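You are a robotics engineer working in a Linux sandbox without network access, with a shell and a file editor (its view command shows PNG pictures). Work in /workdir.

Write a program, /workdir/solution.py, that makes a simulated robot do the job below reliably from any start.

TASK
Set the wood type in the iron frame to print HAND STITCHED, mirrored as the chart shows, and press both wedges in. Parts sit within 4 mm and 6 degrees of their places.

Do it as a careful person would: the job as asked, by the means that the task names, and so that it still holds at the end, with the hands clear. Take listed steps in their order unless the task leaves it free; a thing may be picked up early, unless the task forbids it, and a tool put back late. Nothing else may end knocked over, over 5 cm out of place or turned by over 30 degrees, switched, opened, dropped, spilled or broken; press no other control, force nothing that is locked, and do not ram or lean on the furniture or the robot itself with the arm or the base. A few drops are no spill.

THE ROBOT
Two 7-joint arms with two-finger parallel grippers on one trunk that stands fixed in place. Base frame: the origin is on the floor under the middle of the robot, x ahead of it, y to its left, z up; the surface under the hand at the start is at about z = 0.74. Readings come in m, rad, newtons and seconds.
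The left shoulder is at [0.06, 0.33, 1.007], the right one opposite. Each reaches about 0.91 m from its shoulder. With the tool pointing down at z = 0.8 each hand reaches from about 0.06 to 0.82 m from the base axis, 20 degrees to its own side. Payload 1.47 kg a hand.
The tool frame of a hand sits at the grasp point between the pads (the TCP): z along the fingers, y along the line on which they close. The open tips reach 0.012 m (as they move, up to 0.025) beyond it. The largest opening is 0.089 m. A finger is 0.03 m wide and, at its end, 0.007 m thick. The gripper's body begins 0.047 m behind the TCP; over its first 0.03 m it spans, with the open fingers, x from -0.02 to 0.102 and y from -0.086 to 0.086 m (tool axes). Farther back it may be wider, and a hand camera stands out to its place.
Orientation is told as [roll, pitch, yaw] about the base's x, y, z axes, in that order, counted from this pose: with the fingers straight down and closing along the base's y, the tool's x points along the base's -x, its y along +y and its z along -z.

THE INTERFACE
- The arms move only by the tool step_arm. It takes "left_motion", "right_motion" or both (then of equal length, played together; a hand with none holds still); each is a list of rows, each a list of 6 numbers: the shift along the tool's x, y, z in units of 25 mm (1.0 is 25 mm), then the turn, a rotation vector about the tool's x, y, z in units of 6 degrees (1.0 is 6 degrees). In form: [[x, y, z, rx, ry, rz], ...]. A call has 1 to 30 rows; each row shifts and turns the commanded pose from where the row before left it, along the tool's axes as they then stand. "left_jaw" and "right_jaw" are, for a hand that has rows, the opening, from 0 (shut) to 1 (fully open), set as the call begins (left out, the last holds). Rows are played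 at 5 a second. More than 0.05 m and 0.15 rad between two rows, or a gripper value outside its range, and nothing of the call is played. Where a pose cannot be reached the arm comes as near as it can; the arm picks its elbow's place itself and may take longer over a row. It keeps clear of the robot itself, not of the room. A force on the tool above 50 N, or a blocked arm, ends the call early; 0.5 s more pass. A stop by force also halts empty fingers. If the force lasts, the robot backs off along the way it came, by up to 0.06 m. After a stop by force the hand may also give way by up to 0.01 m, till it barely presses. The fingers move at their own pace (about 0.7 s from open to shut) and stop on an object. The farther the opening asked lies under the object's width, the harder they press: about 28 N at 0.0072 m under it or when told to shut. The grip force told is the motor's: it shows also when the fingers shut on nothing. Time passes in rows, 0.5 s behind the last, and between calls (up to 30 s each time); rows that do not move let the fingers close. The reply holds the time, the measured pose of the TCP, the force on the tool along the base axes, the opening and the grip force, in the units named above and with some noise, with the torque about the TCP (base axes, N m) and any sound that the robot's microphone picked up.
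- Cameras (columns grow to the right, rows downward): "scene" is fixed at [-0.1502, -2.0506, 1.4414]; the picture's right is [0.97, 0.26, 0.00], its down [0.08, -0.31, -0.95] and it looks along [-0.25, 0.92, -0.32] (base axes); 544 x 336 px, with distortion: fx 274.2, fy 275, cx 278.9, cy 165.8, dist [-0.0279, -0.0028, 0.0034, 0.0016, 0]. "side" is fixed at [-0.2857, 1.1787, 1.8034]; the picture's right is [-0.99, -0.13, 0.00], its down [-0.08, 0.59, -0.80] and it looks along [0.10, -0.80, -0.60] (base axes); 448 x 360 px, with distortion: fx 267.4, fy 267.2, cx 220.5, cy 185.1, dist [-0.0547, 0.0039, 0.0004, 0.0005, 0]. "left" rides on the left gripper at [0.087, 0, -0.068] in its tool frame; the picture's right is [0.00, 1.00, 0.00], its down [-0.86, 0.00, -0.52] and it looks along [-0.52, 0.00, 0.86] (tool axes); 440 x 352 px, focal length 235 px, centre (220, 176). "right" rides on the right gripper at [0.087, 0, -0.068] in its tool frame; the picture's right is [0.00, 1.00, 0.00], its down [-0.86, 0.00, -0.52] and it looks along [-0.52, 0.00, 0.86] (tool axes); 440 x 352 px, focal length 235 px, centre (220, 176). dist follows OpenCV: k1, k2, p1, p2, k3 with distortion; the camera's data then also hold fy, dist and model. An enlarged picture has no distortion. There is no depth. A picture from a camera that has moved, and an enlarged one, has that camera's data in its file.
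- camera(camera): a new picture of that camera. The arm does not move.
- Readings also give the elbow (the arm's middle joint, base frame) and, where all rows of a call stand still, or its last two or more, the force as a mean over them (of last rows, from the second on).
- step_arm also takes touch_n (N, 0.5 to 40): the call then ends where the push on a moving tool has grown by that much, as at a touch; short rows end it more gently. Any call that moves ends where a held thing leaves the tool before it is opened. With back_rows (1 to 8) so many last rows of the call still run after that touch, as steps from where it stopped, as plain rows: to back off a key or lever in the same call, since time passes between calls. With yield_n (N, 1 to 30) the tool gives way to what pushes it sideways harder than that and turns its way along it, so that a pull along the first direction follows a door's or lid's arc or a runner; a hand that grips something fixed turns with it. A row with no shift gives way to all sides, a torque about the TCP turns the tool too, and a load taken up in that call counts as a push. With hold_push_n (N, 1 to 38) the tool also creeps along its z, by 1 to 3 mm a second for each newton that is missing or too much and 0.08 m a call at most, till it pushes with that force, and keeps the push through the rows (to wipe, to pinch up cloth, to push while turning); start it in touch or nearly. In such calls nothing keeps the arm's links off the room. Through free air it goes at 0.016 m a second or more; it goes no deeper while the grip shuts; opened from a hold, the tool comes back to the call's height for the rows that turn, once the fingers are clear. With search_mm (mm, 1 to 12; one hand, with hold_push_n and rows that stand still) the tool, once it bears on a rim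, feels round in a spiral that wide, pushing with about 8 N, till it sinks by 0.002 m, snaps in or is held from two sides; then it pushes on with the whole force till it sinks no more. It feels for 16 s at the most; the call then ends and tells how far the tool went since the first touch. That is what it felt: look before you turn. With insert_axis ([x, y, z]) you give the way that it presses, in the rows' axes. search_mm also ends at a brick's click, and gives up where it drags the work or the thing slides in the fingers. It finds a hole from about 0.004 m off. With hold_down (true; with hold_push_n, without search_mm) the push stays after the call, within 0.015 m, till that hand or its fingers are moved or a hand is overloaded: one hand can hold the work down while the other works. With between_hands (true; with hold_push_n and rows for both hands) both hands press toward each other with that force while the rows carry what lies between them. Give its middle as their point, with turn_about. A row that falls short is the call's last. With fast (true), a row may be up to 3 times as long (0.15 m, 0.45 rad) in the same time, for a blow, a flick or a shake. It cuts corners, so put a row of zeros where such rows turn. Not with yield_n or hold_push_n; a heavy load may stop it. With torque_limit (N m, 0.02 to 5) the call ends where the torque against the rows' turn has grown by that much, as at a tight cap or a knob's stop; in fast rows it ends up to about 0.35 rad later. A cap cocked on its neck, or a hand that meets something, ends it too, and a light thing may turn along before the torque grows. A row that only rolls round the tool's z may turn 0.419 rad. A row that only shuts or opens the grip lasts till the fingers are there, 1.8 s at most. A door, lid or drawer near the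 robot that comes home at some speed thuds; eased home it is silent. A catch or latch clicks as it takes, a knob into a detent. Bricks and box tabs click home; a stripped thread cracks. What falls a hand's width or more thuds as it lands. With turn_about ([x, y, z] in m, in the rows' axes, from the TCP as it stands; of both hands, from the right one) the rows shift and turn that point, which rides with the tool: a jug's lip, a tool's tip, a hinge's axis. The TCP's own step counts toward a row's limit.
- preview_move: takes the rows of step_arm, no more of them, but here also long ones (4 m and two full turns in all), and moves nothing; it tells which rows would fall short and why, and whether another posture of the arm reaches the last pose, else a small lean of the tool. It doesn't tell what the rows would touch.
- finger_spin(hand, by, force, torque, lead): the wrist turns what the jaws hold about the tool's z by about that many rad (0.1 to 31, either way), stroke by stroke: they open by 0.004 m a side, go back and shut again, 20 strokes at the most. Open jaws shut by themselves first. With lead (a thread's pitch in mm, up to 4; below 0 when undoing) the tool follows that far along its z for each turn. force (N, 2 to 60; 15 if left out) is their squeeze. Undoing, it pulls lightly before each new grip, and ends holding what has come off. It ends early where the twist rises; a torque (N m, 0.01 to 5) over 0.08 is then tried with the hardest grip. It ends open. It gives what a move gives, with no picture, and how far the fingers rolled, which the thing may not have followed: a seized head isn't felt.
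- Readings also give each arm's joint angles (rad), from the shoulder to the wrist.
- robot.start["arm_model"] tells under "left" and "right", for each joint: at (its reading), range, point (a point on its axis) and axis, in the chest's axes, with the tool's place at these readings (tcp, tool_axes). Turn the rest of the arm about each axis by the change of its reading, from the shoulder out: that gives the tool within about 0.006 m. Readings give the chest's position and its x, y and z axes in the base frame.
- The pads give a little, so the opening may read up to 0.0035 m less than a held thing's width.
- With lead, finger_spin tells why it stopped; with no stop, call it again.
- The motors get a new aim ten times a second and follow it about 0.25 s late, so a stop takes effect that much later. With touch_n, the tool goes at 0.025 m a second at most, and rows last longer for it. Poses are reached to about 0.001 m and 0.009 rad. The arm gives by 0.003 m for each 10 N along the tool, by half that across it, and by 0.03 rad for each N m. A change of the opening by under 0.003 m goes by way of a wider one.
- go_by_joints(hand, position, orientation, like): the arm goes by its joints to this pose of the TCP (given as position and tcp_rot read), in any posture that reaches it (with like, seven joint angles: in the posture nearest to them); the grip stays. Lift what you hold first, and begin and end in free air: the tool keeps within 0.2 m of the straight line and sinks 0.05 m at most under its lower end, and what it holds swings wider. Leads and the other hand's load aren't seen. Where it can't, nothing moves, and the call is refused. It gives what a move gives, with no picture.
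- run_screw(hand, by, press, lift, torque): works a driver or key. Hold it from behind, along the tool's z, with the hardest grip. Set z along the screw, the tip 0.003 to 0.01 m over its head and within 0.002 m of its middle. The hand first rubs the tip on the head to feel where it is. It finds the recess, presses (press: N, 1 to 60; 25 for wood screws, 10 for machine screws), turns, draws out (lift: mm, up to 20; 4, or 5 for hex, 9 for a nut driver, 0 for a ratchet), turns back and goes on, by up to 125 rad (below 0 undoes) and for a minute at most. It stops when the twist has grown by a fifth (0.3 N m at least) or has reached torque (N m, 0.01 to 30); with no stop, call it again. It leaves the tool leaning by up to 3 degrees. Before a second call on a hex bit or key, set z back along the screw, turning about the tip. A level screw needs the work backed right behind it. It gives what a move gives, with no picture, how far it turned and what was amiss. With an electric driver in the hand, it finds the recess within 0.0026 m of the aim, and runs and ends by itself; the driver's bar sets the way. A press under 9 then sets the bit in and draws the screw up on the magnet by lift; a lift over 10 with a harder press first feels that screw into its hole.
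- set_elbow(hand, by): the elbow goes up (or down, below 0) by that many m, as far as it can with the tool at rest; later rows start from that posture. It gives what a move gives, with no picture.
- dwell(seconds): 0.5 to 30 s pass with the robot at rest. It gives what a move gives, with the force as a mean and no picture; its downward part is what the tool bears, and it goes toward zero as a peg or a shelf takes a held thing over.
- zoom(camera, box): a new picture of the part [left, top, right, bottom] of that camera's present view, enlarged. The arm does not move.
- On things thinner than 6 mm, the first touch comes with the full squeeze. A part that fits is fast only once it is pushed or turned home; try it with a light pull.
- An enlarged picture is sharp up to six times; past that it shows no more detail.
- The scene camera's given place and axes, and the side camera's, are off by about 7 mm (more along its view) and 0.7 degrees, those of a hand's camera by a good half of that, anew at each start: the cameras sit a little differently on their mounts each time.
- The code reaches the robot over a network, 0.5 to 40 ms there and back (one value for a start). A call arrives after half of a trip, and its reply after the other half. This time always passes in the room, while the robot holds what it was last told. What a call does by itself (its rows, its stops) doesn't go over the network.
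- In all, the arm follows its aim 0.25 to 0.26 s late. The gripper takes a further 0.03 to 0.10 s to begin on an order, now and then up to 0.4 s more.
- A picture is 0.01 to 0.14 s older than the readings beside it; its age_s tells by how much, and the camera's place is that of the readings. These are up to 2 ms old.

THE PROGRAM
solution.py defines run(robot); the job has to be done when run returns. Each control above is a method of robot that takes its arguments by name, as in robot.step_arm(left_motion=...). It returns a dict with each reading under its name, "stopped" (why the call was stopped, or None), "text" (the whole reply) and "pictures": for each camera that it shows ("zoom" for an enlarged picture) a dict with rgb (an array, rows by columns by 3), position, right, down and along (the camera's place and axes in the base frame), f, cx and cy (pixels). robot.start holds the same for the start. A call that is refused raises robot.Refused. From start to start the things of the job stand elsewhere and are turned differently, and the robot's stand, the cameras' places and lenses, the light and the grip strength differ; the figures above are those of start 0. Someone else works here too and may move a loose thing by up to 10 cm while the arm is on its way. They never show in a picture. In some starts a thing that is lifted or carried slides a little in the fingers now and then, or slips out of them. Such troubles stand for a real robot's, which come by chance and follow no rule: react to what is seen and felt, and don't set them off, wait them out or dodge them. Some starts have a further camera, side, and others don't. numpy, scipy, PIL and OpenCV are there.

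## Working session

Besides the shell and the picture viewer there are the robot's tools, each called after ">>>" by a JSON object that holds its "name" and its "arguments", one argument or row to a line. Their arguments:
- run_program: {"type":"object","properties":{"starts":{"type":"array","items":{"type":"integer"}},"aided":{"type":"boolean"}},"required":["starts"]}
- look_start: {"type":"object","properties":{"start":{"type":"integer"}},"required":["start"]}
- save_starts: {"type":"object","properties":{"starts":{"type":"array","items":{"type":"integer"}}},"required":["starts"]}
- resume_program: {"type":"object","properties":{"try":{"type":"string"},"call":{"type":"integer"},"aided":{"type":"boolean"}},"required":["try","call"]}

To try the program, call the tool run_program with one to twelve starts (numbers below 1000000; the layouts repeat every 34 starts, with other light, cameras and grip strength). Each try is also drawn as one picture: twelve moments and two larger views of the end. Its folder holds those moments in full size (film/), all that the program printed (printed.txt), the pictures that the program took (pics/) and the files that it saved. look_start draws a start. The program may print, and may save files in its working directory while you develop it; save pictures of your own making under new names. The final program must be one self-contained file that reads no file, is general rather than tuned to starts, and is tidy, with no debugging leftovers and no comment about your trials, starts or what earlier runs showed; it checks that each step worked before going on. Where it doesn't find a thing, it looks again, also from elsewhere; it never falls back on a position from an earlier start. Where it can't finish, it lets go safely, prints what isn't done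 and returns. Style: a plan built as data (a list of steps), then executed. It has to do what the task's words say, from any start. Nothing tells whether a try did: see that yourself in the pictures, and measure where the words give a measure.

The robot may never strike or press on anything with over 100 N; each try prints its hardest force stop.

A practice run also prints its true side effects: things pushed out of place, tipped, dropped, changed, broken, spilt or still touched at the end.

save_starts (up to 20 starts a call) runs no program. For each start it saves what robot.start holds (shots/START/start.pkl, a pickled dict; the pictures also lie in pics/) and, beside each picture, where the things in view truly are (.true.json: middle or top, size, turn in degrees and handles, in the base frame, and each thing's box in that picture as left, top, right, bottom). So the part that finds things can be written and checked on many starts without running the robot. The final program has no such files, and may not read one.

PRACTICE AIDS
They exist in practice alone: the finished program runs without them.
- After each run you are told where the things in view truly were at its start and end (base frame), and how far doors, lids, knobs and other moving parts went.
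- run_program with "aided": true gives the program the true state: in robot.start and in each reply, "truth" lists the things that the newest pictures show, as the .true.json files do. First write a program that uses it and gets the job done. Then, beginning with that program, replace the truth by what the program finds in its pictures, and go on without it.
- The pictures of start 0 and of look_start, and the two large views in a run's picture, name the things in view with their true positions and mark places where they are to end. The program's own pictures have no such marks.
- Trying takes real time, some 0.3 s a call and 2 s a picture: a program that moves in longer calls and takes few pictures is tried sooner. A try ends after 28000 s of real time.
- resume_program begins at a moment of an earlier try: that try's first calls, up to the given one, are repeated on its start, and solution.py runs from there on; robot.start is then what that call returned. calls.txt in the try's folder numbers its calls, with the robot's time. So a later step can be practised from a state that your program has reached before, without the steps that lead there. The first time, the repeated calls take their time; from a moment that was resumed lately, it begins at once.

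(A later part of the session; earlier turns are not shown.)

```bash
cd /workdir && cat src/e_gwedge.py src/e_scene.py src/f_hand.py
```

```text
# ---------------------------------------------------------------- the wedges

def ring(radius, z):
    angles = np.linspace(0, 2 * np.pi, 16, endpoint=False)
    return np.c_[radius * np.cos(angles), radius * np.sin(angles), np.full(16, z)]


# The corners of a wedge's body, which tapers to its foot, and of its knob, counted from the middle of the whole.
WEDGE_BODY = np.r_[grid([-5, 5], [-10, 10], [-17]), grid([-7.8, 7.8], [-12, 12], [-11, 1])] * MM
WEDGE_KNOB = np.r_[ring(7.3, 6.7), ring(7.5, 15.2), ring(6.4, 17)] * MM
# Every way that a wedge can lie, in steps of about fifteen degrees.
WEDGE_TURNS = Rotation.from_euler("ZYZ", [
    (yaw, tilt, roll) for tilt in range(0, 121, 15) for roll in range(0, 180, 15)
    for yaw in np.linspace(0, 360, int(24 * np.sin(np.radians(tilt))) + 1, endpoint=False)], degrees=True).as_matrix()


class Wedge(Box):
    """A brass wedge; z runs from its foot to its knob, y along its long side."""

    name = "wedge"
    lead = likeness = np.inf

    def __init__(self, position, axes):
        super().__init__(position, axes, np.array([8, 12, 17]) * MM)

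    @property
    def credit(self):
        return self.support

    def skin(self):
        shares = np.linspace(0, 1, 5)[:, None, None, None]
        between = shares * WEDGE_BODY[:, None] + (1 - shares) * WEDGE_BODY
        return self.to_base(np.r_[between.reshape(-1, 3), WEDGE_KNOB])

    def boxes(self):
        return [box_between(self, np.array(low) * MM, np.array(high) * MM)
                for low, high in (([-8, -12, -15], [8, 12, 1]), ([-7, -7, 1], [7, 7, 17]))]

    def edges(self, view):
        """Points on the outlines of the body and the knob, as shares of the half sizes, and their directions."""
        outlines = []
        for corners in (WEDGE_BODY, WEDGE_KNOB):
            pixels = view.project(self.to_base(corners)).astype(np.float32)
            order = cv2.convexHull(pixels, returnPoints=False)[:, 0]
            runs = np.roll(corners[order], -1, 0) - corners[order]
            marks = np.r_[0, np.cumsum(np.linalg.norm(runs, axis=1))]
            steps = np.arange(0.0009, marks[-1], 0.0018)
            side = np.searchsorted(marks, steps) - 1
            tangents = unit(runs[side])
            outlines.append((corners[order][side] + tangents * (steps - marks[side])[:, None], tangents, pixels[order]))
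        front, (points, tangents, _) = outlines[::-1] if self.to_local(view.position)[2] > 0 else outlines
        shown = np.array([cv2.pointPolygonTest(front[2], tuple(pixel), True) < -2
                          for pixel in view.project(self.to_base(points))])
        return np.r_[front[0], points[shown]] / self.half, np.r_[front[1], tangents[shown]]

    def read(self, views, others):
        return self


def painted(view, shapes):
    """A mask of the view in which the outlines of these sets of corners are filled."""
    mask = np.zeros(view.clear.shape, np.uint8)
    for corners in shapes:
        cv2.fillConvexPoly(mask, cv2.convexHull(view.project(corners).astype(np.int32)), 1)
    return mask > 0


def brass_evidence(view, scene):
    """For each pixel: 1 where unexplained brass shows, -1 where it does not, 0 where the view cannot tell."""
    smooth = cv2.blur(view.rgb, (3, 3))
    _, green, blue = cv2.split(log_colour(smooth) - view.wood)
    frame = scene.frame
    on_grey = painted(view, [box.corners(-MM) for box in scene.trays + frame.boxes()])
    evidence = np.clip((green - blue - np.where(on_grey, np.float32(0.05), np.float32(0.28))) / 0.12, -1, 1)
    evidence[(smooth[..., 0] > 222) & (evidence < 0)] = 0
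    label = painted(view, [frame.to_base(grid([-0.031, 0.031], LABEL_Y + np.array([-7, 7]) * MM, [0]))])
    known = painted(view, [box.corners(0.7 * MM) for part in scene.parts for box in part.boxes()])
    evidence[(view.clear == 0) | known | label] = 0
    return evidence


def wedge_near(evidence, point, others):
    """The wedge near the point that covers most brass and fits the edges best, or None."""
    views = [view for view in evidence if view.shows(view.project(point))]
    if len(views) < 2:
        return None
    shifts = grid(*[np.arange(-12, 13, 1.5)] * 2, np.arange(-15, 16, 1.5))
    cells = grid(*[np.arange(-40, 41)] * 2)[:, ::-1] * MM
    scores = np.zeros((len(shifts), len(WEDGE_TURNS)), np.float32)
    for view in views:
        ray = unit(point - view.position)
        across = unit(np.cross(ray, view.axes[:, 0]))
        plane = np.array([across, np.cross(ray, across)])
        pixels = view.project(point + cells @ plane)
        patch = (sample(evidence[view], pixels) * view.shows(pixels)).reshape(81, 81)
        shadows = np.zeros((len(WEDGE_TURNS), 41, 41), np.uint8)
        for corners in (WEDGE_BODY, WEDGE_KNOB):
            flat = np.round((corners * 0.97 / MM @ (plane @ WEDGE_TURNS).transpose(0, 2, 1) + 20) * 8).astype(np.int32)
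            for shadow, outline in zip(shadows, flat):
                cv2.fillConvexPoly(shadow, cv2.convexHull(outline), 1, shift=3)
        offsets = np.clip(np.round(shifts @ plane.T).astype(int) + 20, 0, 40)
        used, index = np.unique(offsets, axis=0, return_inverse=True)
        windows = np.lib.stride_tricks.sliding_window_view(patch, (41, 41))[used[:, 1], used[:, 0]]
        scores += (windows.reshape(len(used), -1) @ shadows.reshape(len(shadows), -1).T.astype(np.float32))[index]
    positions, scores = point + shifts[scores.argmax(0)] * MM, scores.max(0)
    near = [box for box in others if box.distance(point) < 0.07]
    reaches = 2.2 * MM, 1.5 * MM, MM, 0.8 * MM
    wedges = []
    for _ in range(6):
        position, axes = positions[scores.argmax()], WEDGE_TURNS[scores.argmax()]
        scores[(WEDGE_TURNS[:, :, 2] @ axes[:, 2] > 0.9) & (np.abs(WEDGE_TURNS[:, :, 0] @ axes[:, 0]) > 0.9)] = -np.inf
        wedges.append(fit_part(Wedge(position, axes), views, reaches, near))
    best = None
    for _ in range(4):
        wedge = max((w for w in wedges if rests(w, near, 3 * MM)), key=lambda w: w.credit, default=None)
        if wedge is best:
            break
        best = wedge
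        wedges = [best] + [fit_part(Wedge(best.position, best.axes @ turn_by(nudge)), views, reaches, near)
                           for nudge in np.r_[np.eye(3), -np.eye(3)] * [0.15, 0.15, 0.25] if best.credit < 0.66]
    return best


def find_wedges(views, scene, wanted):
    """Adds the wedges in the views to the scene. Returns the places where brass shows that fits no wedge."""
    cells = grid(Bench.XS, Bench.YS, [PART_LEVEL])
    barred = ~wanted(cells)
    puzzles = []
    evidence = None
    for _ in range(5):
        evidence = evidence or {view: brass_evidence(view, scene) for view in views}
        total, seen = np.zeros((2, len(cells)), np.float32)
        for view, brass in evidence.items():
            pixels = view.project(cells)
            shown = view.shows(pixels)
            total += shown * np.maximum(sample(brass, pixels), 0)
            seen += shown
        density = cv2.GaussianBlur((total / np.maximum(seen, 2)).reshape(len(Bench.XS), -1), (0, 0), 3).ravel()
        density[barred] = 0
        if density.max() < 0.25:
            break
        point = cells[density.argmax()]
        wedge = wedge_near(evidence, point, scene.boxes())
        DEBUG.append((point, round(float(density.max()), 2), wedge))
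        barred |= np.linalg.norm(cells - point, axis=1) < 0.016
        if wedge and wedge.credit > 0.5:
            scene.parts.append(wedge)
            evidence = None
        else:
            puzzles.append(point)
    return puzzles


# ---------------------------------------------------------------- the scene

def locate_trays(bench, views):
    """The trays as whole boxes."""
    pale = bench.pale.copy()
    trays = []
    for _ in range(2):
        score, x, y, yaw = bench.match(pale, TRAY_HALF, range(-90, 90, 3))
        if score > 0.55:
            tray = Box([x, y, TABLE_Z + TRAY_HEIGHT / 2], spin(Z, yaw), [*TRAY_HALF, TRAY_HEIGHT / 2])
            trays.append(fit_part(tray, views, (4 * MM, 2 * MM, MM), spread=(0.01, 0.01, 0, 0, 0, 0.1)))
            pale[tray.distance(bench.cells) < 5 * MM] = 0
    return trays


def tray_boxes(tray):
    """A tray as solid boxes: its floor and its four rims."""
    x, y, z = tray.half
    rims = [([-x, -y], [x, TRAY_RIM - y]), ([-x, y - TRAY_RIM], [x, y]),
            ([-x, -y], [TRAY_RIM - x, y]), ([x - TRAY_RIM, -y], [x, y])]
    return ([box_between(tray, [-x, -y, -z], [x, y, TRAY_FLOOR - z])]
            + [box_between(tray, [*low, -z], [*high, z]) for low, high in rims])


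def locate_chart(bench, trays):
    """The leaning chart as a solid box, found by its white foot; None where that is out of sight."""
    pale = bench.pale * (bench.seen > 0)
    for tray in trays:
        pale[tray.distance(bench.cells + Z * 0.01) < 0.025] = 0
    span = np.arange(-90, 91) * bench.CELL
    offsets = grid(span, span, [0]).reshape(len(span), len(span), 3)
    found = []
    for yaw in np.radians(range(-40, 41, 2)):
        behind, aside, _ = np.moveaxis(offsets @ spin(Z, yaw), -1, 0)
        kernel = (np.abs(aside) < CHART_HALF_WIDTH) * (np.abs(behind) < 0.012) * np.sign(behind)
        scores = cv2.filter2D(pale.astype(np.float32), -1, (kernel / (kernel > 0).sum()).astype(np.float32),
                              borderType=cv2.BORDER_CONSTANT) * (bench.cells[..., 0] > 0.55)
        found.append((scores.max(), *bench.cells.reshape(-1, 3)[scores.argmax(), :2], yaw))
    score, x, y, yaw = max(found)
    if score < 0.45:
        return None
    foot = Box([x, y, TABLE_Z], spin(Z, yaw) @ spin(Y, -CHART_SLOPE), np.zeros(3))
    side = CHART_HALF_WIDTH + 0.01 + (1 - score) * 0.2
    return box_between(foot, [-0.01, -side, -0.2], [0.32, side, 0])


class Scene:
    """What stands on the bench, as far as it has been seen."""

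    def __init__(self, frame, trays, chart):
        self.frame, self.trays, self.chart = frame, trays, chart
        self.parts = []

    def fixtures(self):
        table = Box([0.6, 0, TABLE_Z - 0.2], np.eye(3), [1, 1.5, 0.2])
        return ([table] + self.frame.boxes() + [box for tray in self.trays for box in tray_boxes(tray)]
                + [self.chart] * (self.chart is not None))

    def boxes(self, but=None):
        return self.fixtures() + [box for part in self.parts if part is not but for box in part.boxes()]


# ---------------------------------------------------------------- the arms

class Arm:
    """One arm's joints: the forward model, and postures with the elbow up for many poses at once."""

    def __init__(self, start, name):
        model = start["arm_model"][name]
        chest = np.array(start["chest position"])
        self.side = 1 if name == "left" else -1
        self.at = np.array(model["at"])
        self.limits = np.array(model["range"])
        self.points = np.array(model["point"]) + chest
        self.axes = unit(np.array(model["axis"]))
        self.tcp = np.array(model["tcp"]) + chest
        self.tool = Rotation.from_matrix(np.array(model["tool_axes"]).T).as_matrix()
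        self.shoulder = self.points[0]

    def forward(self, joints):
        """The tool's positions and axes, and each joint's points and axes."""
        turn, shift = np.tile(np.eye(3), (len(joints), 1, 1)), np.zeros((len(joints), 3))
        points, axes = [], []
        for i in range(7):
            points.append(turn @ self.points[i] + shift)
            axes.append(turn @ self.axes[i])
            turn = turn @ spin(self.axes[i], joints[:, i] - self.at[i])
            shift = points[-1] - turn @ self.points[i]
        return turn @ self.tcp + shift, turn @ self.tool, np.stack(points, 1), np.stack(axes, 1)

    def solve(self, positions, tools, swivel=0.0, seed=None):
        """Joint angles for the poses, and their least distance from a limit (below 0: out of reach)."""
        if seed is None:
            away = positions - 0.2 * tools[:, :, 2] - self.shoulder
            joints = np.tile([0.0, 0.3, swivel, 1.4, 0.0, 1.1, 0.0], (len(positions), 1))
            joints[:, 0] = -self.side * np.arctan2(away[:, 1], away[:, 0]) - swivel
            _, now, _, axes = self.forward(joints)
            x_now, x_aim = now[:, :, 0], tools[:, :, 0]
            joints[:, 6] = np.arctan2((np.cross(x_now, x_aim) * axes[:, 6]).sum(1), (x_now * x_aim).sum(1))
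        else:
            joints = seed.copy()
        free = np.array([1, 1, 0.05, 1, 1, 1, 1])
        for _ in range(25):
            position, tool, points, axes = self.forward(joints)
            miss = np.concatenate([positions - position, 0.2 * turn_between(tool, tools)], 1)
            slopes = np.concatenate([np.cross(axes, position[:, None] - points), 0.2 * axes], 2) * free[:, None]
            gram = slopes.transpose(0, 2, 1) @ slopes + 1e-4 * np.eye(6)
            step = (slopes @ np.linalg.solve(gram, miss[..., None]))[..., 0] * free
            joints += step * np.minimum(1, 0.4 / (np.abs(step).max(1, keepdims=True) + 1e-9))
        if seed is None:
            joints[:, 6] = wrap(joints[:, 6])
        room = np.minimum(joints - self.limits[:, 0], self.limits[:, 1] - joints).min(1)
        return joints, np.where(np.linalg.norm(miss, axis=1) < MM, room, -1.0)


class Hand:
    """One hand with its camera: moves, readings and pictures."""

    def __init__(self, robot, name):
        self.robot = robot
        self.name = name
        self.arm = Arm(robot.start, name)
        self.mount = np.zeros(9)
        self.reply = robot.start

    def reading(self, name):
        return np.array(self.reply[f"{self.name}_{name}"])

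    @property
    def pose(self):
        return (self.reading("position") + self.mount[6:],
                Rotation.from_euler("xyz", self.reading("tcp_rot")).as_matrix() @ TOOL_DOWN)

    @property
    def opening(self):
        return float(self.reading("grip_width"))

    def play(self, rows, opening=None, **options):
        if opening is not None:
            options[self.name + "_jaw"] = float(np.clip(opening / FULL_OPENING, 0, 1))
        options[self.name + "_motion"] = np.asarray(rows, float).tolist()
        self.reply = self.robot.step_arm(**options)
        return self.reply["stopped"]

    def rest(self, rows=1, opening=None, **options):
        return self.play(np.zeros((rows, 6)), opening, **options)

    def glide(self, position, tool=None, pace=0.04, **options):
        """Moves the tool along a straight line, pace metres a row. Returns why it stopped early, or None."""
        start, axes = self.pose
        turn = turn_between(axes, axes if tool is None else tool) @ axes
        count = int(np.clip(max(np.linalg.norm(position - start) / pace, np.linalg.norm(turn) / 0.13) + 1, 1, 29))
        rows = np.zeros((count + 1, 6))
        for i in range(count):
            rows[i, :3] = (position - start) @ axes @ turn_by(turn * i / count) / count / 0.025
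            rows[i, 3:] = turn / count / np.radians(6)
        return self.play(rows, **options)

    def swing(self, position, tool, joints):
        """Goes by the joints, through free air."""
        self.reply = self.robot.go_by_joints(
            hand=self.name, position=(position - self.mount[6:]).tolist(), like=joints.tolist(),
            orientation=Rotation.from_matrix(tool @ TOOL_DOWN).as_euler("xyz").tolist())
        return self.reply["stopped"]

    def enlarged(self, corner, zoom):
        box = np.concatenate([corner, corner + PICTURE / zoom])
        return self.robot.zoom(camera=self.name, box=box.tolist())["pictures"]["zoom"]

    def wide_view(self, zoom):
        """The camera's whole field, put together from enlarged tiles."""
        whole = self.robot.camera(camera=self.name)["pictures"][self.name]
        tiles = [self.enlarged(corner * PICTURE / zoom, zoom) for corner in grid(range(zoom), range(zoom))]
        return View(stitch(whole, tiles, zoom), self.mount, self.opening)

    def close_view(self, point, span):
        """An enlarged picture of a field that is span metres high, round the point."""
        position, tool = self.pose
        local = ((point - position) @ tool - CAMERA_AT) @ CAMERA_AXES
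        local = (local - self.mount[:3]) @ turn_by(self.mount[3:6])
        focal = self.robot.start["pictures"][self.name]["f"]
        zoom = np.clip(PICTURE[1] * local[2] / focal / span, 1.05, 6)
        corner = local[:2] / local[2] * focal + PICTURE / 2 * (1 - 1 / zoom)
        return View(self.enlarged(np.clip(corner, 0, PICTURE * (1 - 1 / zoom)), zoom), self.mount, self.opening)
```

```bash
cd /workdir && cat dev/p1.py && cat dev/data.py && cat dev/t_find.py dev/t_wedge.py dev/all.sh dev/lst2.py && ls dev runs
```

```text
import pickle
def run(robot):
    np.set_printoptions(precision=2,suppress=True,linewidth=170)
    log=open('log.txt','w')
    def P(*a): print(*a,file=log,flush=True)
    H={n:Hand(robot,n) for n in('left','right')}
    truth={}
    def note(r):
        for t in r.get('truth',[]): truth[(t['name'],tuple(np.round(t['centre'],2)))]=t
    note(robot.start)
    def ik(h,p,R):
        for sw in (0,-.5,.5):
            q,room=h.arm.solve(np.array(p)[None],R[None],sw)
            if room[0]>0.1: return q[0]
    def go(h,p,R):
        q=ik(h,p,R)
        if q is None: P('no ik',h.name,p); return False
        h.swing(np.array(p),R,q); h.rest(); return True
    def look_pose(target,dist,az,el):
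        R=spin(Z,az)@spin(Y,CAMERA_LEAN-el)@TOOL_DOWN
        return np.array(target)-R@CAMERA_AXES[:,2]*dist-R@CAMERA_AT,R
    park=lambda h: go(h,np.array([0.36,h.arm.side*0.48,1.02]),spin(Z,np.pi)@TOOL_DOWN)
    fr=[t for t in truth.values() if 'frame' in t['name']][0]; F=Frame(*fr['centre'][:2],np.radians(fr['yaw']))
    park(H['right']); views=[]
    for h in H.values():
        sg=h.arm.side
        go(h,*look_pose([.55,sg*.3,1.1],0,np.pi,0)); note(robot.camera(camera=h.name))
        for az,el,d in [(1.2,.5,.2),(2.2,.2,.22),(3.14,.6,.24),(4.5,.55,.18)]:
            if go(h,*look_pose(F.position,d,sg*az,el)): views.append(h.wide_view(2)); note(robot.camera(camera=h.name))
        if sg>0: park(h)
    F,share=fit_frame(F,views,np.array([12,12,8,5,3,2,1.2,1.2])*MM,[h.mount for h in H.values()])
    P(F.values,share,[h.mount*1e3 for h in H.values()])
    cur=H['right']; n=[0]; used=[]
    def snap(h,pt,span,name):
        v=h.close_view(pt,span); n[0]+=1
        pickle.dump(dict(rgb=v.rgb,f=v.f,centre=v.centre,position=v.position,axes=v.axes,tool=h.pose,opening=h.opening,frame=F.values),open(f'{n[0]:02d}_{name}.pkl','wb'))
        cv2.imwrite(f'{n[0]:02d}_{name}.png',v.rgb[:,:,::-1])
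    W=dict(H=21,A=20,N=20,D=19,sprig=58,wedge=16,S=17,T=18,I=12,C=18,E=16)
    for row in ROWS:
      edge=CHANNEL_HALF[0]
      for nm in FORME[row]:
        key={'sprig':'sprig block','wedge':'brass wedge'}.get(nm,f'letter {nm.lower()} block')
        t=[t for t in truth.values() if t['name']==key and all(np.linalg.norm(np.array(t['centre'])-u)>.01 for u in used)][0]
        c=np.array(t['centre']); used.append(c); Ro=spin(Z,np.radians(t['yaw'])); w=W[nm]*MM; ht=t['size'][2]
        c[2]=t['foot_top_z'][0]+ht/2
        h=H['left'] if c[1]>0 else H['right']
        if h is not cur: park(cur); cur=h
        goal=F.to_base([edge-w/2,ROW_Y[row],-CHANNEL_DEPTH+ht/2])
        tipz=(12.5*MM-ht/2)
        off=np.array([min(0,w/2-16*MM),0,tipz+finger_reach(.024)])
        for a in (0,np.pi):
            G=spin(Z,a)@TOOL_DOWN
            if all(ik(h,p+R@off+dz*Z,R@G) is not None for p,R in((c,Ro),(goal,F.axes)) for dz in(0,.09)): break
        else: P('no grasp',nm); return
        p,R=c+Ro@off,Ro@G
        go(h,p+.09*Z,R); h.glide(p+.03*Z,R,opening=.034); s=h.glide(p,R,pace=.006,touch_n=6)
        P(nm,h.name,'a',a,'at pick',s,(h.pose[0]-p)*1e3); h.rest(3,0.0); P('  grip',h.opening,h.reading('gripper_force'),h.reading('wrist_force'))
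        h.glide(p+.09*Z,R); snap(h,h.pose[0]-Ro@off,.06,nm+'_held')
        p,R=goal+F.axes@off,F.axes@G; gap=0 if nm=='wedge' else 3*MM; p=p-F.axes[:,0]*gap
        go(h,p+.09*Z,R); h.glide(p+.018*Z,R); P('  hover',F.axes.T@(h.pose[0]-p)*1e3,turn_between(R,h.pose[1])*1e3)
        h.glide(p+.018*Z,R); P('  hover',F.axes.T@(h.pose[0]-p)*1e3,turn_between(R,h.pose[1])*1e3,h.opening)
        snap(h,goal,.09,nm+'_hover')
        s=h.glide(p-2*MM*Z,R,pace=.002,touch_n=3); P('  down',s,F.axes.T@(h.pose[0]-p)*1e3,F.axes.T@h.reading('wrist_force'))
        h.rest(2); P('  rest',F.axes.T@(h.pose[0]-p)*1e3,F.axes.T@h.reading('wrist_force'))
        if nm!='wedge':
            s=h.glide(h.pose[0]+.7*MM*Z+F.axes[:,0]*0,R); 
            s=h.glide(h.pose[0]+F.axes[:,0]*7*MM,R,pace=.001,touch_n=3); P('  slide',s,F.axes.T@(h.pose[0]-p)*1e3-[3,0,0],F.axes.T@h.reading('wrist_force'))
            h.rest(2); P('  rest',F.axes.T@(h.pose[0]-p)*1e3-[3,0,0],F.axes.T@h.reading('wrist_force'))
        else: P(h.reply['text'])
        h.rest(3,.031); P('  open',h.opening,F.axes.T@(h.pose[0]-p)*1e3,F.axes.T@h.reading('wrist_force')); h.glide(p+.05*Z,R); snap(h,goal,.09,nm+'_after')
        if nm=='wedge':
            top=goal+Z*(ht/2+finger_reach(0))
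            h.glide(top+.04*Z,R,opening=0); h.glide(top+.012*Z,R); s=h.glide(top-.002*Z,R,pace=.001,touch_n=2); P('  knob',s,F.axes.T@(h.pose[0]-top)*1e3)
            for f in (3,6,10,15,20,25,30,36):
                s=h.rest(5,hold_push_n=f); P('  push',f,s,F.axes.T@(h.pose[0]-top)*1e3,h.reading('wrist_force'),[l for l in h.reply['text'].split('\n') if 'ound' in l or 'click' in l])
            P(h.reply['text'])
            h.glide(top+.05*Z,R,opening=FULL_OPENING); snap(h,goal,.09,'pressed')
        h.glide(p+.09*Z,R)
        edge-=w
    h.rest(1,FULL_OPENING)
    for az,el in((np.pi,.9),(np.pi,0.),(4.4,.9)):
        if go(h,*look_pose(F.position,.2,h.arm.side*az,el)): 
            v=h.wide_view(3); n[0]+=1; cv2.imwrite(f'{n[0]:02d}_end.png',v.rgb[:,:,::-1])
    park(h)
ROWS=['back','front']
import pickle,glob,sys,os,numpy as np
sys.path.insert(0,'/workdir/dev')
from mont import mont
from lst2 import things
np.set_printoptions(precision=2,suppress=True,linewidth=170)
def lib(upto='z'):
    g={}
    src=''.join(open(f).read() for f in sorted(glob.glob('/workdir/src/*.py')) if os.path.basename(f)[0]<=upto)
    open('/tmp/lib_%d.py'%os.getpid(),'w').write(src)
    exec(compile(src,'/tmp/lib_%d.py'%os.getpid(),'exec'),g); return {k:v for k,v in g.items() if k[:2]!='__'}
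def load(L,s,cal=True):
    f=f'/workdir/data/{s}.pkl'
    if not os.path.exists(f):
        d=pickle.load(open(glob.glob(f'/workdir/runs/008_start{s}/survey.pkl')[0],'rb'))
        vs=[(v['hand'],v['kind'],L['stitch'](v['pics'][0],v['pics'][1:],3 if v['kind']=='survey' else 2)) for v in d['views']]
        pickle.dump(vs,open(f,'wb'))
    mounts={'left':np.zeros(9),'right':np.zeros(9)}
    if cal and os.path.exists(f+'.cal'): mounts=pickle.load(open(f+'.cal','rb'))[0]
    out=[]
    for h,k,p in pickle.load(open(f,'rb')):
        v=L['View'](p,mounts[h],0.0889); v.kind=k; v.hand=h; out.append(v)
    return out,mounts
STARTS=[1,3,9,10,11,12,18,23,27,28,32,33]
import cv2
def crops(views,part,r=0.035,n=6,px=240,lines=None,draw=True):
    got=[]
    for i,v in enumerate(views):
        p=v.project(part.position)
        if v.shows(p,10):
            rr=r/v.pixel_size(part.position); k=px/2/rr
            im=cv2.warpAffine(v.rgb,np.array([[k,0,px/2-k*p[0]],[0,k,px/2-k*p[1]]]),(px,px),flags=cv2.INTER_CUBIC)[:,:,::-1].copy()
            if lines:
                for e in lines[i].ends[lines[i].live]: cv2.line(im,*[tuple(((q-p)*k+px/2).astype(int).tolist()) for q in e],(255,255,0),1)
            if draw:
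                pts,_=part.edges(v)
                for q in v.project(part.to_base(pts*part.half)): cv2.circle(im,tuple(np.round((q-p)*k+px/2).astype(int).tolist()),1,(0,255,0),-1)
            got.append((rr,im))
    got.sort(key=lambda g:-g[0]); g=[x[1] for x in got[:n]]
    return g+[np.zeros((px,px,3),np.uint8)]*(n-len(g))
import sys,time; sys.path.insert(0,'dev')
from data import *
L=lib(); globals().update(L)
ims=[]
for s in [int(a) for a in sys.argv[1:]] or STARTS:
    vs,mounts=load(L,s); t=time.time(); DEBUG.clear()
    fr=Frame(*pickle.load(open(f'data/{s}.pkl.cal','rb'))[1])
    sv=[v for v in vs if v.kind=='survey']
    trays=locate_trays(Bench(sv,.758),sv); chart=locate_chart(Bench(sv,.74),trays); sc=Scene(fr,trays,chart); t1=time.time()
    bl=find_blocks(sv,sc.fixtures(),lambda p:np.ones(len(p),bool) if chart is None else chart.distance(p)>0)
    T=[x for x in things(s) if 'block' in x['name']]
    print('==',s,'%.1f %.1f s'%(t1-t,time.time()-t1),len(bl),'tries',len(DEBUG),len(trays),chart and (chart.to_base([-.155,0,.1]),float(chart.half[1].round(2))))
    for x in T:
        d=[np.linalg.norm(b.position-x['centre']) for b in bl]; b=bl[int(np.argmin(d))]
        tilt=np.degrees(np.arccos(np.clip(b.axes[2,2],-1,1))); yaw=np.degrees(np.arctan2(b.axes[1,0],b.axes[0,0]))
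        ok=min(d)<.002 and b.name.lower()==x['name'].split()[-2] and abs(tilt-x['tilt'])<3 and (x['tilt']>0 or abs(wrap(np.radians(yaw-x['yaw'])))<.04)
        if not ok or b.lead<8 or len(sys.argv)==2: print('  ','ok ' if ok else 'BAD',x['name'],x['centre'],x['tilt'],x['yaw'],'d %.1f'%(min(d)*1e3),b.name,'%.0f %.0f sup %.2f like %.0f lead %.0f stain %.2f'%(tilt,yaw,b.support,b.likeness,b.lead,b.stain))
    for b in bl:
        if min(np.linalg.norm(b.position-x['centre']) for x in T)>.003 and not (b.name in 'KLR' and b.lead>20): print('   extra',b.position*1e3,b.name,'sup %.2f like %.0f lead %.0f stain %.2f'%(b.support,b.likeness,b.lead,b.stain))
    print('   least',np.sort([b.credit for b in bl])[:3],'best rejected',np.sort([b.credit for _,_,b in DEBUG if b and b not in bl])[-2:],'stain %.2f'%max(b.stain for b in bl),'least density %.2f'%min(d for _,d,b in DEBUG if b in bl))
    pickle.dump([(b.position,b.axes,b.half,b.name) for b in bl],open(f'data/{s}.blocks2','wb'))
import sys,time; sys.path.insert(0,'dev')
from data import *
L=lib(); globals().update(L)
ims=[]
for s in [int(a) for a in sys.argv[1:]] or STARTS:
    vs,mounts=load(L,s); DEBUG.clear()
    fr=Frame(*pickle.load(open(f'data/{s}.pkl.cal','rb'))[1])
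    sv=[v for v in vs if v.kind=='survey']
    trays=locate_trays(Bench(sv,.758),sv); chart=locate_chart(Bench(sv,.74),trays); sc=Scene(fr,trays,chart); t=time.time()
    sc.parts=[Block(*b[:3]) for b in pickle.load(open(f'data/{s}.blocks2','rb'))]
    cov=[b.corners(.0007) for b in sc.parts]+[fr.to_base(grid([-.031,.031],LABEL_Y+np.array([-.007,.007]),[0]))]
    find_wedges(sv,sc,lambda p:(chart is None or chart.distance(p)>0)&(abs(p[:,1])<.58))
    ws=[p for p in sc.parts if p.name=='wedge']
    T=[x for x in things(s) if 'wedge' in x['name']]
    print('==',s,'%.1f s'%(time.time()-t),len(ws),[(n,w and round(float(w.credit),2)) for _,n,w in DEBUG])
    for x in T:
        if not ws: break
        d=[np.linalg.norm(b.position-x['centre']) for b in ws]; b=ws[int(np.argmin(d))]
        tilt=np.degrees(np.arccos(np.clip(b.axes[2,2],-1,1))); yaw=np.degrees(np.arctan2(b.axes[1,0],b.axes[0,0]))
        print('    ',(b.position-x['centre'])*1e3,x['tilt'],'%.0f'%tilt,'dyaw %.0f'%((yaw-x['yaw']+90)%180-90))
        if x['tilt']>0 or s in(1,10): ims+=crops(vs,b,.026,5,300)
cv2.imwrite(f'v/w{sys.argv[1]}.png',mont(ims,5))
export OMP_NUM_THREADS=1; cd /workdir; (python $1 1 3 9 10 11 12 > /tmp/o1 2>&1 & python $1 18 23 27 28 32 33 > /tmp/o2 2>&1; wait); cat /tmp/o1 /tmp/o2
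import json,glob,sys,pickle,numpy as np
def things(s):
    th={}
    for f in glob.glob(f'shots/{s}/pics/*.true.json'):
        for t in json.load(open(f))['things']:
            th[(t['name'],tuple(t['centre']))]=t
    return [th[k] for k in sorted(th)]
if __name__=='__main__':
  allp=[]
  for s in range(34):
    th=things(s)
    st=pickle.load(open(f'shots/{s}/start.pkl','rb'))
    fr=[t for t in th if 'frame' in t['name']][0]
    P=np.array([t['centre'] for t in th]); allp.append(P)
    print('==',s,len(th),'side' in st['pictures'],'frame',fr['centre'],fr['yaw'],fr['tilt'],'x',P[:,0].min(),P[:,0].max(),'y',P[:,1].min(),P[:,1].max())
    c=np.array(fr['centre']);a=np.radians(fr['yaw']);R=np.array([[np.cos(a),np.sin(a)],[-np.sin(a),np.cos(a)]])
    for t in th:
        l=R@(np.array(t['centre'])-c)[:2]
        if t is not fr and (t['tilt']>0 or (abs(l[0])<.11 and abs(l[1])<.065)): print('     ',t['name'],'loc',np.round(l*1000),t['centre'][2],'yaw',(t['yaw']-fr['yaw']+180)%360-180,'tilt',t['tilt'],t['foot_top_z'])
dev:
all.sh
base.py
cal0.py
chroma.py
data.py
e1.py
e2.py
e3.py
e4.py
kin.py
lst.py
lst2.py
mm.py
mont.py
p1.py
p2.py
p3.py
t_cal.py
t_find.py
t_glyph.py
t_wedge.py

runs:
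002_start1
004_start0
005_start0
006_start0
007_start26
007_start60
007_start94
008_start1
008_start10
008_start11
008_start12
008_start18
008_start23
008_start27
008_start28
008_start3
008_start32
008_start33
008_start9
009_start7
010_start7
011_start7
```

```bash
cd /workdir && ls start0/pics shots/0 shots/0/pics && cat dev/p3.py
```

```text
shots/0:
pics
start.pkl

shots/0/pics:
000_left.json
000_left.png
000_left.true.json
000_right.json
000_right.png
000_right.true.json
000_scene.json
000_scene.png
000_scene.true.json
000_side.json
000_side.png
000_side.true.json

start0/pics:
000_left.json
000_left.png
000_right.json
000_right.png
000_scene.json
000_scene.png
000_side.json
000_side.png
import pickle
def run(robot):
    np.set_printoptions(precision=2,suppress=True,linewidth=170)
    log=open('log.txt','w')
    def P(*a): print(*a,file=log,flush=True)
    st=pickle.load(open('/workdir/shots/7/start.pkl','rb'))
    for k in ('arm_model','pictures'):
        if not robot.start.get(k) or k=='pictures': robot.start[k]=st[k]
    h=Hand(robot,'left'); h.mount[:]=np.array([-3.92,-0.85,-4.19,-5.34,-7.68,2.44,-0.24,-0.73,0.77])*MM
    h.rest(); p0,R=h.pose; n=0
    def extra(): return [l for l in h.reply['text'].split('\n') if not l.startswith(('left_','right_','chest','time','left joints'))]
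    def tr(): return [(t['centre'],t['tilt'],t['yaw'],t['foot_top_z']) for t in robot.camera(camera='left').get('truth',[]) if 'letter d' in t['name'] and abs(t['centre'][0]-.629)<.01]
    for dx,mode in ((1.5,'s'),(-2.5,'s'),(1,'s'),(-2,'s'),(1.5,'o'),(-2.5,'o')):
        p=p0+X*dx*MM; h.glide(p,R); t0=h.reply['time']
        s=h.glide(p-.02*Z,R,pace=.002,touch_n=2); P(dx,mode,'down',(h.pose[0]-p0)*1e3,h.reading('ft_torque'))
        if mode=='s':
            s=h.rest(2,hold_push_n=5,search_mm=3); P('  search',(h.pose[0]-p0)*1e3,h.reading('wrist_force'),h.reply['time']-t0,s,extra(),[k for k in h.reply if k not in robot.start])
        else:
            for d in (-1,2,-3,4,-5):
                h.play([[0,d*MM/.025/3,0,0,0,0]]*3+[[0]*6],hold_push_n=2); P('  wiggle',(h.pose[0]-p0)*1e3,h.reading('wrist_force'),h.reply['time']-t0,extra())
                if h.pose[0][2]<p0[2]-.011: break
        P('  ',tr()); h.glide(h.pose[0]*[1,1,0]+p0[2]*Z,R)
        v=h.close_view(h.pose[0]-.026*Z,.06); n+=1; cv2.imwrite(f'{n}.png',v.rgb[:,:,::-1])
    h.glide(p0-X*.5*MM,R); h.glide(h.pose[0]-.02*Z,R,pace=.002,touch_n=2); P((h.pose[0]-p0)*1e3)
    for i in range(3): h.rest(4,hold_push_n=5+5*i); P((h.pose[0]-p0)*1e3,extra(),tr())
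```

```bash
cd /workdir && python dev/lst2.py 2>&1 | head -150
```

```text
== 0 16 True frame [0.499, 0.008, 0.748] -93.0 0 x 0.366 0.654 y -0.392 0.392
      letter h block loc [-24. -25.] 0.763 yaw 179.0 tilt 57 [0.746, 0.779]
      letter s block loc [52. 23.] 0.763 yaw 5.0 tilt 55 [0.746, 0.779]
== 1 16 True frame [0.655, 0.03, 0.748] -90.0 0 x 0.474 0.811 y -0.335 0.397
      letter c block loc [36. 71.] 0.749 yaw 31.0 tilt 90 [0.74, 0.758]
      letter t block loc [-37. -79.] 0.752 yaw -7.0 tilt 90 [0.74, 0.764]
      sprig block loc [ 15. -70.] 0.763 yaw 71.0 tilt 24 [0.739, 0.787]
== 2 16 True frame [0.543, 0.146, 0.748] -104.0 0 x 0.347 0.654 y -0.306 0.549
      letter n block loc [18. 24.] 0.763 yaw 8.0 tilt 36 [0.746, 0.779]
== 3 16 True frame [0.539, -0.104, 0.748] 13.0 0 x 0.412 0.716 y -0.398 0.32
      brass wedge loc [ 25. -30.] 0.762 yaw -176.0 tilt 73 [0.746, 0.779]
      letter i block loc [-13.  48.] 0.769 yaw -119.0 tilt 0 [0.757, 0.78]
      letter t block loc [-95.  87.] 0.749 yaw -90.0 tilt 90 [0.74, 0.757]
      sprig block loc [-127.  -60.] 0.752 yaw 107.0 tilt 90 [0.74, 0.764]
== 4 16 True frame [0.574, 0.007, 0.748] -98.0 0 x 0.376 0.721 y -0.462 0.348
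      letter h block loc [131. -55.] 0.75 yaw 9.0 tilt 90 [0.74, 0.761]
      letter t block loc [-11. -26.] 0.763 yaw 64.0 tilt 33 [0.746, 0.779]
      letter t block loc [84. 48.] 0.769 yaw 159.0 tilt 0 [0.757, 0.78]
== 5 16 True frame [0.52, 0.088, 0.748] -93.0 0 x 0.404 0.685 y -0.369 0.396
      letter d block loc [-35.   5.] 0.769 yaw -167.0 tilt 0 [0.757, 0.78]
      letter s block loc [-48. -88.] 0.748 yaw -84.0 tilt 90 [0.74, 0.757]
== 6 16 True frame [0.546, 0.064, 0.748] -87.0 0 x 0.379 0.708 y -0.405 0.402
      brass wedge loc [ 96. -46.] 0.774 yaw -99.0 tilt 0 [0.757, 0.791]
      letter d block loc [ -4. -83.] 0.749 yaw 70.0 tilt 90 [0.74, 0.759]
      letter h block loc [-49. -40.] 0.769 yaw 126.0 tilt 0 [0.757, 0.78]
== 7 16 True frame [0.605, 0.03, 0.748] -90.0 0 x 0.43 0.711 y -0.422 0.454
      letter i block loc [-108.  -65.] 0.752 yaw 56.0 tilt 0 [0.74, 0.763]
== 8 16 True frame [0.556, -0.065, 0.748] -89.0 0 x 0.379 0.716 y -0.505 0.247
      brass wedge loc [27. 32.] 0.76 yaw -91.0 tilt 60 [0.744, 0.775]
      letter s block loc [-36. -38.] 0.769 yaw -104.0 tilt 0 [0.757, 0.78]
== 9 16 True frame [0.599, 0.021, 0.748] -92.0 0 x 0.434 0.754 y -0.123 0.457
      brass wedge loc [139.  -1.] 0.748 yaw 178.0 tilt 90 [0.74, 0.756]
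      letter c block loc [ 47. -22.] 0.761 yaw 91.0 tilt 54 [0.746, 0.775]
      letter h block loc [-40. -24.] 0.763 yaw 176.0 tilt 38 [0.746, 0.779]
      letter s block loc [143.  42.] 0.748 yaw -149.0 tilt 90 [0.74, 0.757]
== 10 16 True frame [0.643, 0.062, 0.748] -89.0 0 x 0.459 0.805 y -0.147 0.447
      letter a block loc [-388. -177.] 0.75 yaw 61.0 tilt 90 [0.74, 0.76]
      letter d block loc [ 18. -22.] 0.761 yaw 88.0 tilt 49 [0.746, 0.776]
      letter i block loc [-94. -21.] 0.769 yaw -165.0 tilt 0 [0.757, 0.78]
      letter t block loc [27. 24.] 0.764 yaw 25.0 tilt 24 [0.748, 0.781]
== 11 16 True frame [0.605, 0.03, 0.748] -90.0 0 x 0.471 0.764 y -0.258 0.365
      letter c block loc [-51.  47.] 0.769 yaw 101.0 tilt 0 [0.757, 0.78]
      letter d block loc [ 30. -25.] 0.769 yaw -30.0 tilt 0 [0.757, 0.78]
      letter e block loc [-123. -134.] 0.748 yaw -23.0 tilt 90 [0.74, 0.756]
      letter h block loc [71. 18.] 0.769 yaw 132.0 tilt 0 [0.757, 0.78]
      letter i block loc [-59. -79.] 0.746 yaw -66.0 tilt 90 [0.74, 0.751]
      letter n block loc [ 3. 23.] 0.764 yaw -25.0 tilt 33 [0.746, 0.782]
== 12 16 True frame [0.587, -0.013, 0.748] -83.0 0 x 0.478 0.743 y -0.449 0.409
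      brass wedge loc [434. -45.] 0.748 yaw -143.0 tilt 90 [0.74, 0.756]
      letter e block loc [-20. -24.] 0.759 yaw -84.0 tilt 0 [0.747, 0.77]
      letter n block loc [-59.  24.] 0.763 yaw -5.0 tilt 34 [0.746, 0.779]
== 13 16 True frame [0.605, 0.08, 0.748] -90.0 0 x 0.481 0.741 y -0.202 0.508
      letter d block loc [ 72. -42.] 0.769 yaw 163.0 tilt 0 [0.757, 0.78]
      letter n block loc [73. 12.] 0.769 yaw -142.0 tilt 0 [0.757, 0.78]
      letter s block loc [-79.  54.] 0.769 yaw 123.0 tilt 0 [0.757, 0.78]
== 14 16 True frame [0.542, 0.049, 0.748] 92.0 0 x 0.361 0.714 y -0.39 0.402
      letter d block loc [31. -2.] 0.769 yaw 60.0 tilt 0 [0.757, 0.78]
      letter e block loc [ 91. -13.] 0.769 yaw 30.0 tilt 0 [0.757, 0.78]
== 15 16 True frame [0.502, 0.111, 0.748] -90.0 0 x 0.338 0.671 y -0.345 0.429
      letter i block loc [-13. -39.] 0.769 yaw -123.0 tilt 0 [0.757, 0.78]
      letter t block loc [128. -88.] 0.749 yaw -171.0 tilt 90 [0.74, 0.757]
      sprig block loc [25. 23.] 0.763 yaw -180.0 tilt 40 [0.746, 0.78]
== 16 16 True frame [0.505, 0.08, 0.748] -90.0 0 x 0.327 0.683 y -0.334 0.453
      letter d block loc [-39. -26.] 0.761 yaw -86.0 tilt 48 [0.746, 0.776]
      letter h block loc [-213.  178.] 0.75 yaw 167.0 tilt 90 [0.74, 0.761]
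      letter i block loc [-132.  -86.] 0.746 yaw 53.0 tilt 90 [0.74, 0.751]
      sprig block loc [ 63. -16.] 0.769 yaw 71.0 tilt 0 [0.757, 0.78]
== 17 16 True frame [0.676, -0.032, 0.748] -88.0 0 x 0.47 0.806 y -0.453 0.374
      letter h block loc [ 52. -87.] 0.75 yaw -162.0 tilt 90 [0.74, 0.761]
      letter h block loc [-96.  24.] 0.769 yaw -58.0 tilt 0 [0.757, 0.78]
      letter s block loc [ 8. 42.] 0.769 yaw -21.0 tilt 0 [0.757, 0.78]
      letter t block loc [ 59. -26.] 0.761 yaw 86.0 tilt 60 [0.746, 0.776]
== 18 16 True frame [0.584, 0.024, 0.748] -84.0 0 x 0.373 0.683 y -0.4 0.317
      brass wedge loc [28. 23.] 0.77 yaw 126.0 tilt 6 [0.751, 0.788]
      letter c block loc [-68. -49.] 0.769 yaw -155.0 tilt 0 [0.757, 0.78]
      letter h block loc [-67.  43.] 0.769 yaw -155.0 tilt 0 [0.757, 0.78]
      letter s block loc [-21. -27.] 0.764 yaw -180.0 tilt 18 [0.749, 0.778]
      letter t block loc [144.  27.] 0.749 yaw 112.0 tilt 90 [0.74, 0.757]
== 19 16 True frame [0.605, -0.07, 0.748] -90.0 0 x 0.433 0.776 y -0.432 0.252
      brass wedge loc [ 61. -26.] 0.764 yaw -78.0 tilt 0 [0.747, 0.781]
      letter s block loc [96. 36.] 0.769 yaw -151.0 tilt 0 [0.757, 0.78]
== 20 16 True frame [0.592, 0.059, 0.748] -97.0 0 x 0.45 0.725 y -0.404 0.401
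      letter d block loc [-85. -54.] 0.769 yaw 18.0 tilt 0 [0.757, 0.78]
      letter h block loc [16. -0.] 0.769 yaw -94.0 tilt 0 [0.757, 0.78]
      letter s block loc [-82. -17.] 0.769 yaw -85.0 tilt 0 [0.757, 0.78]
      sprig block loc [ 6. 53.] 0.769 yaw -11.0 tilt 0 [0.757, 0.78]
== 21 16 True frame [0.545, 0.061, 0.748] 17.0 0 x 0.327 0.648 y -0.341 0.394
      letter n block loc [-53. -25.] 0.761 yaw -90.0 tilt 58 [0.746, 0.775]
      sprig block loc [54. 34.] 0.769 yaw -50.0 tilt 0 [0.757, 0.78]
== 22 16 True frame [0.644, 0.138, 0.748] -89.0 0 x 0.474 0.816 y -0.296 0.549
      letter c block loc [-47. -46.] 0.769 yaw -94.0 tilt 0 [0.757, 0.78]
      letter d block loc [ 30. -69.] 0.749 yaw -75.0 tilt 90 [0.74, 0.759]
      letter i block loc [ -9. -21.] 0.759 yaw 82.0 tilt 0 [0.747, 0.77]
      sprig block loc [ 84. -22.] 0.769 yaw -173.0 tilt 0 [0.757, 0.78]
== 23 16 True frame [0.671, -0.006, 0.748] -74.0 0 x 0.492 0.811 y -0.346 0.308
      letter d block loc [-31. -26.] 0.761 yaw 90.0 tilt 53 [0.746, 0.775]
      letter h block loc [-121.   21.] 0.752 yaw -89.0 tilt 90 [0.74, 0.764]
      sprig block loc [65. 89.] 0.752 yaw 10.0 tilt 90 [0.74, 0.764]
== 24 16 True frame [0.668, 0.008, 0.748] -93.0 0 x 0.482 0.805 y -0.339 0.448
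      brass wedge loc [ 17. -37.] 0.774 yaw -152.0 tilt 0 [0.757, 0.791]
      letter c block loc [-20.  42.] 0.769 yaw 79.0 tilt 0 [0.757, 0.78]
      letter h block loc [ 98. -26.] 0.769 yaw -99.0 tilt 0 [0.757, 0.78]
      sprig block loc [-54. -10.] 0.769 yaw 149.0 tilt 0 [0.757, 0.78]
== 25 16 True frame [0.519, 0.011, 0.748] 176.0 0 x 0.455 0.697 y -0.459 0.401
      sprig block loc [-96. -22.] 0.769 yaw 60.0 tilt 0 [0.757, 0.78]
== 26 16 True frame [0.533, 0.049, 0.748] 140.0 0 x 0.489 0.762 y -0.357 0.34
== 27 16 True frame [0.699, -0.089, 0.748] -95.0 0 x 0.426 0.778 y -0.483 0.268
      letter e block loc [-29.  77.] 0.752 yaw 171.0 tilt 90 [0.74, 0.764]
      letter h block loc [-25. -72.] 0.758 yaw 146.0 tilt 38 [0.739, 0.777]
      sprig block loc [  48. -109.] 0.752 yaw -1.0 tilt 180 [0.74, 0.763]
== 28 16 True frame [0.581, 0.012, 0.748] -92.0 0 x 0.467 0.766 y -0.341 0.444
      letter d block loc [-38. -24.] 0.764 yaw 34.0 tilt 25 [0.747, 0.781]
      letter n block loc [62. 92.] 0.752 yaw 12.0 tilt 90 [0.74, 0.764]
== 29 16 True frame [0.613, 0.014, 0.748] 48.0 0 x 0.39 0.762 y -0.396 0.389
      letter c block loc [297.  67.] 0.749 yaw -35.0 tilt 90 [0.74, 0.758]
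      letter h block loc [70. 44.] 0.769 yaw -80.0 tilt 0 [0.757, 0.78]
== 30 16 True frame [0.656, 0.133, 0.748] -88.0 0 x 0.508 0.79 y -0.23 0.545
      brass wedge loc [57. -3.] 0.774 yaw -58.0 tilt 0 [0.757, 0.791]
== 31 16 True frame [0.589, 0.002, 0.748] -92.0 0 x 0.407 0.728 y -0.357 0.453
      letter h block loc [-26.  24.] 0.769 yaw 63.0 tilt 0 [0.757, 0.78]
      letter t block loc [54. -0.] 0.769 yaw 21.0 tilt 0 [0.757, 0.78]
== 32 16 True frame [0.674, 0.057, 0.748] -93.0 0 x 0.471 0.821 y -0.291 0.444
      letter a block loc [-76.  41.] 0.769 yaw 41.0 tilt 0 [0.757, 0.78]
      letter d block loc [36. 24.] 0.764 yaw -139.0 tilt 26 [0.747, 0.781]
      letter i block loc [-44. -20.] 0.758 yaw 88.0 tilt 55 [0.746, 0.769]
      letter s block loc [-6. 25.] 0.764 yaw -42.0 tilt 34 [0.746, 0.781]
      letter t block loc [128. -23.] 0.752 yaw 88.0 tilt 90 [0.74, 0.764]
== 33 16 True frame [0.528, 0.066, 0.748] 123.0 0 x 0.473 0.772 y -0.338 0.35
      letter e block loc [-40.  23.] 0.763 yaw 177.0 tilt 58 [0.746, 0.779]
      letter s block loc [-1.  3.] 0.769 yaw 49.0 tilt 0 [0.757, 0.78]
      letter t block loc [-52. -21.] 0.759 yaw -85.0 tilt 90 [0.747, 0.771]
      sprig block loc [ 53. -47.] 0.769 yaw -159.0 tilt 0 [0.757, 0.78]
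```

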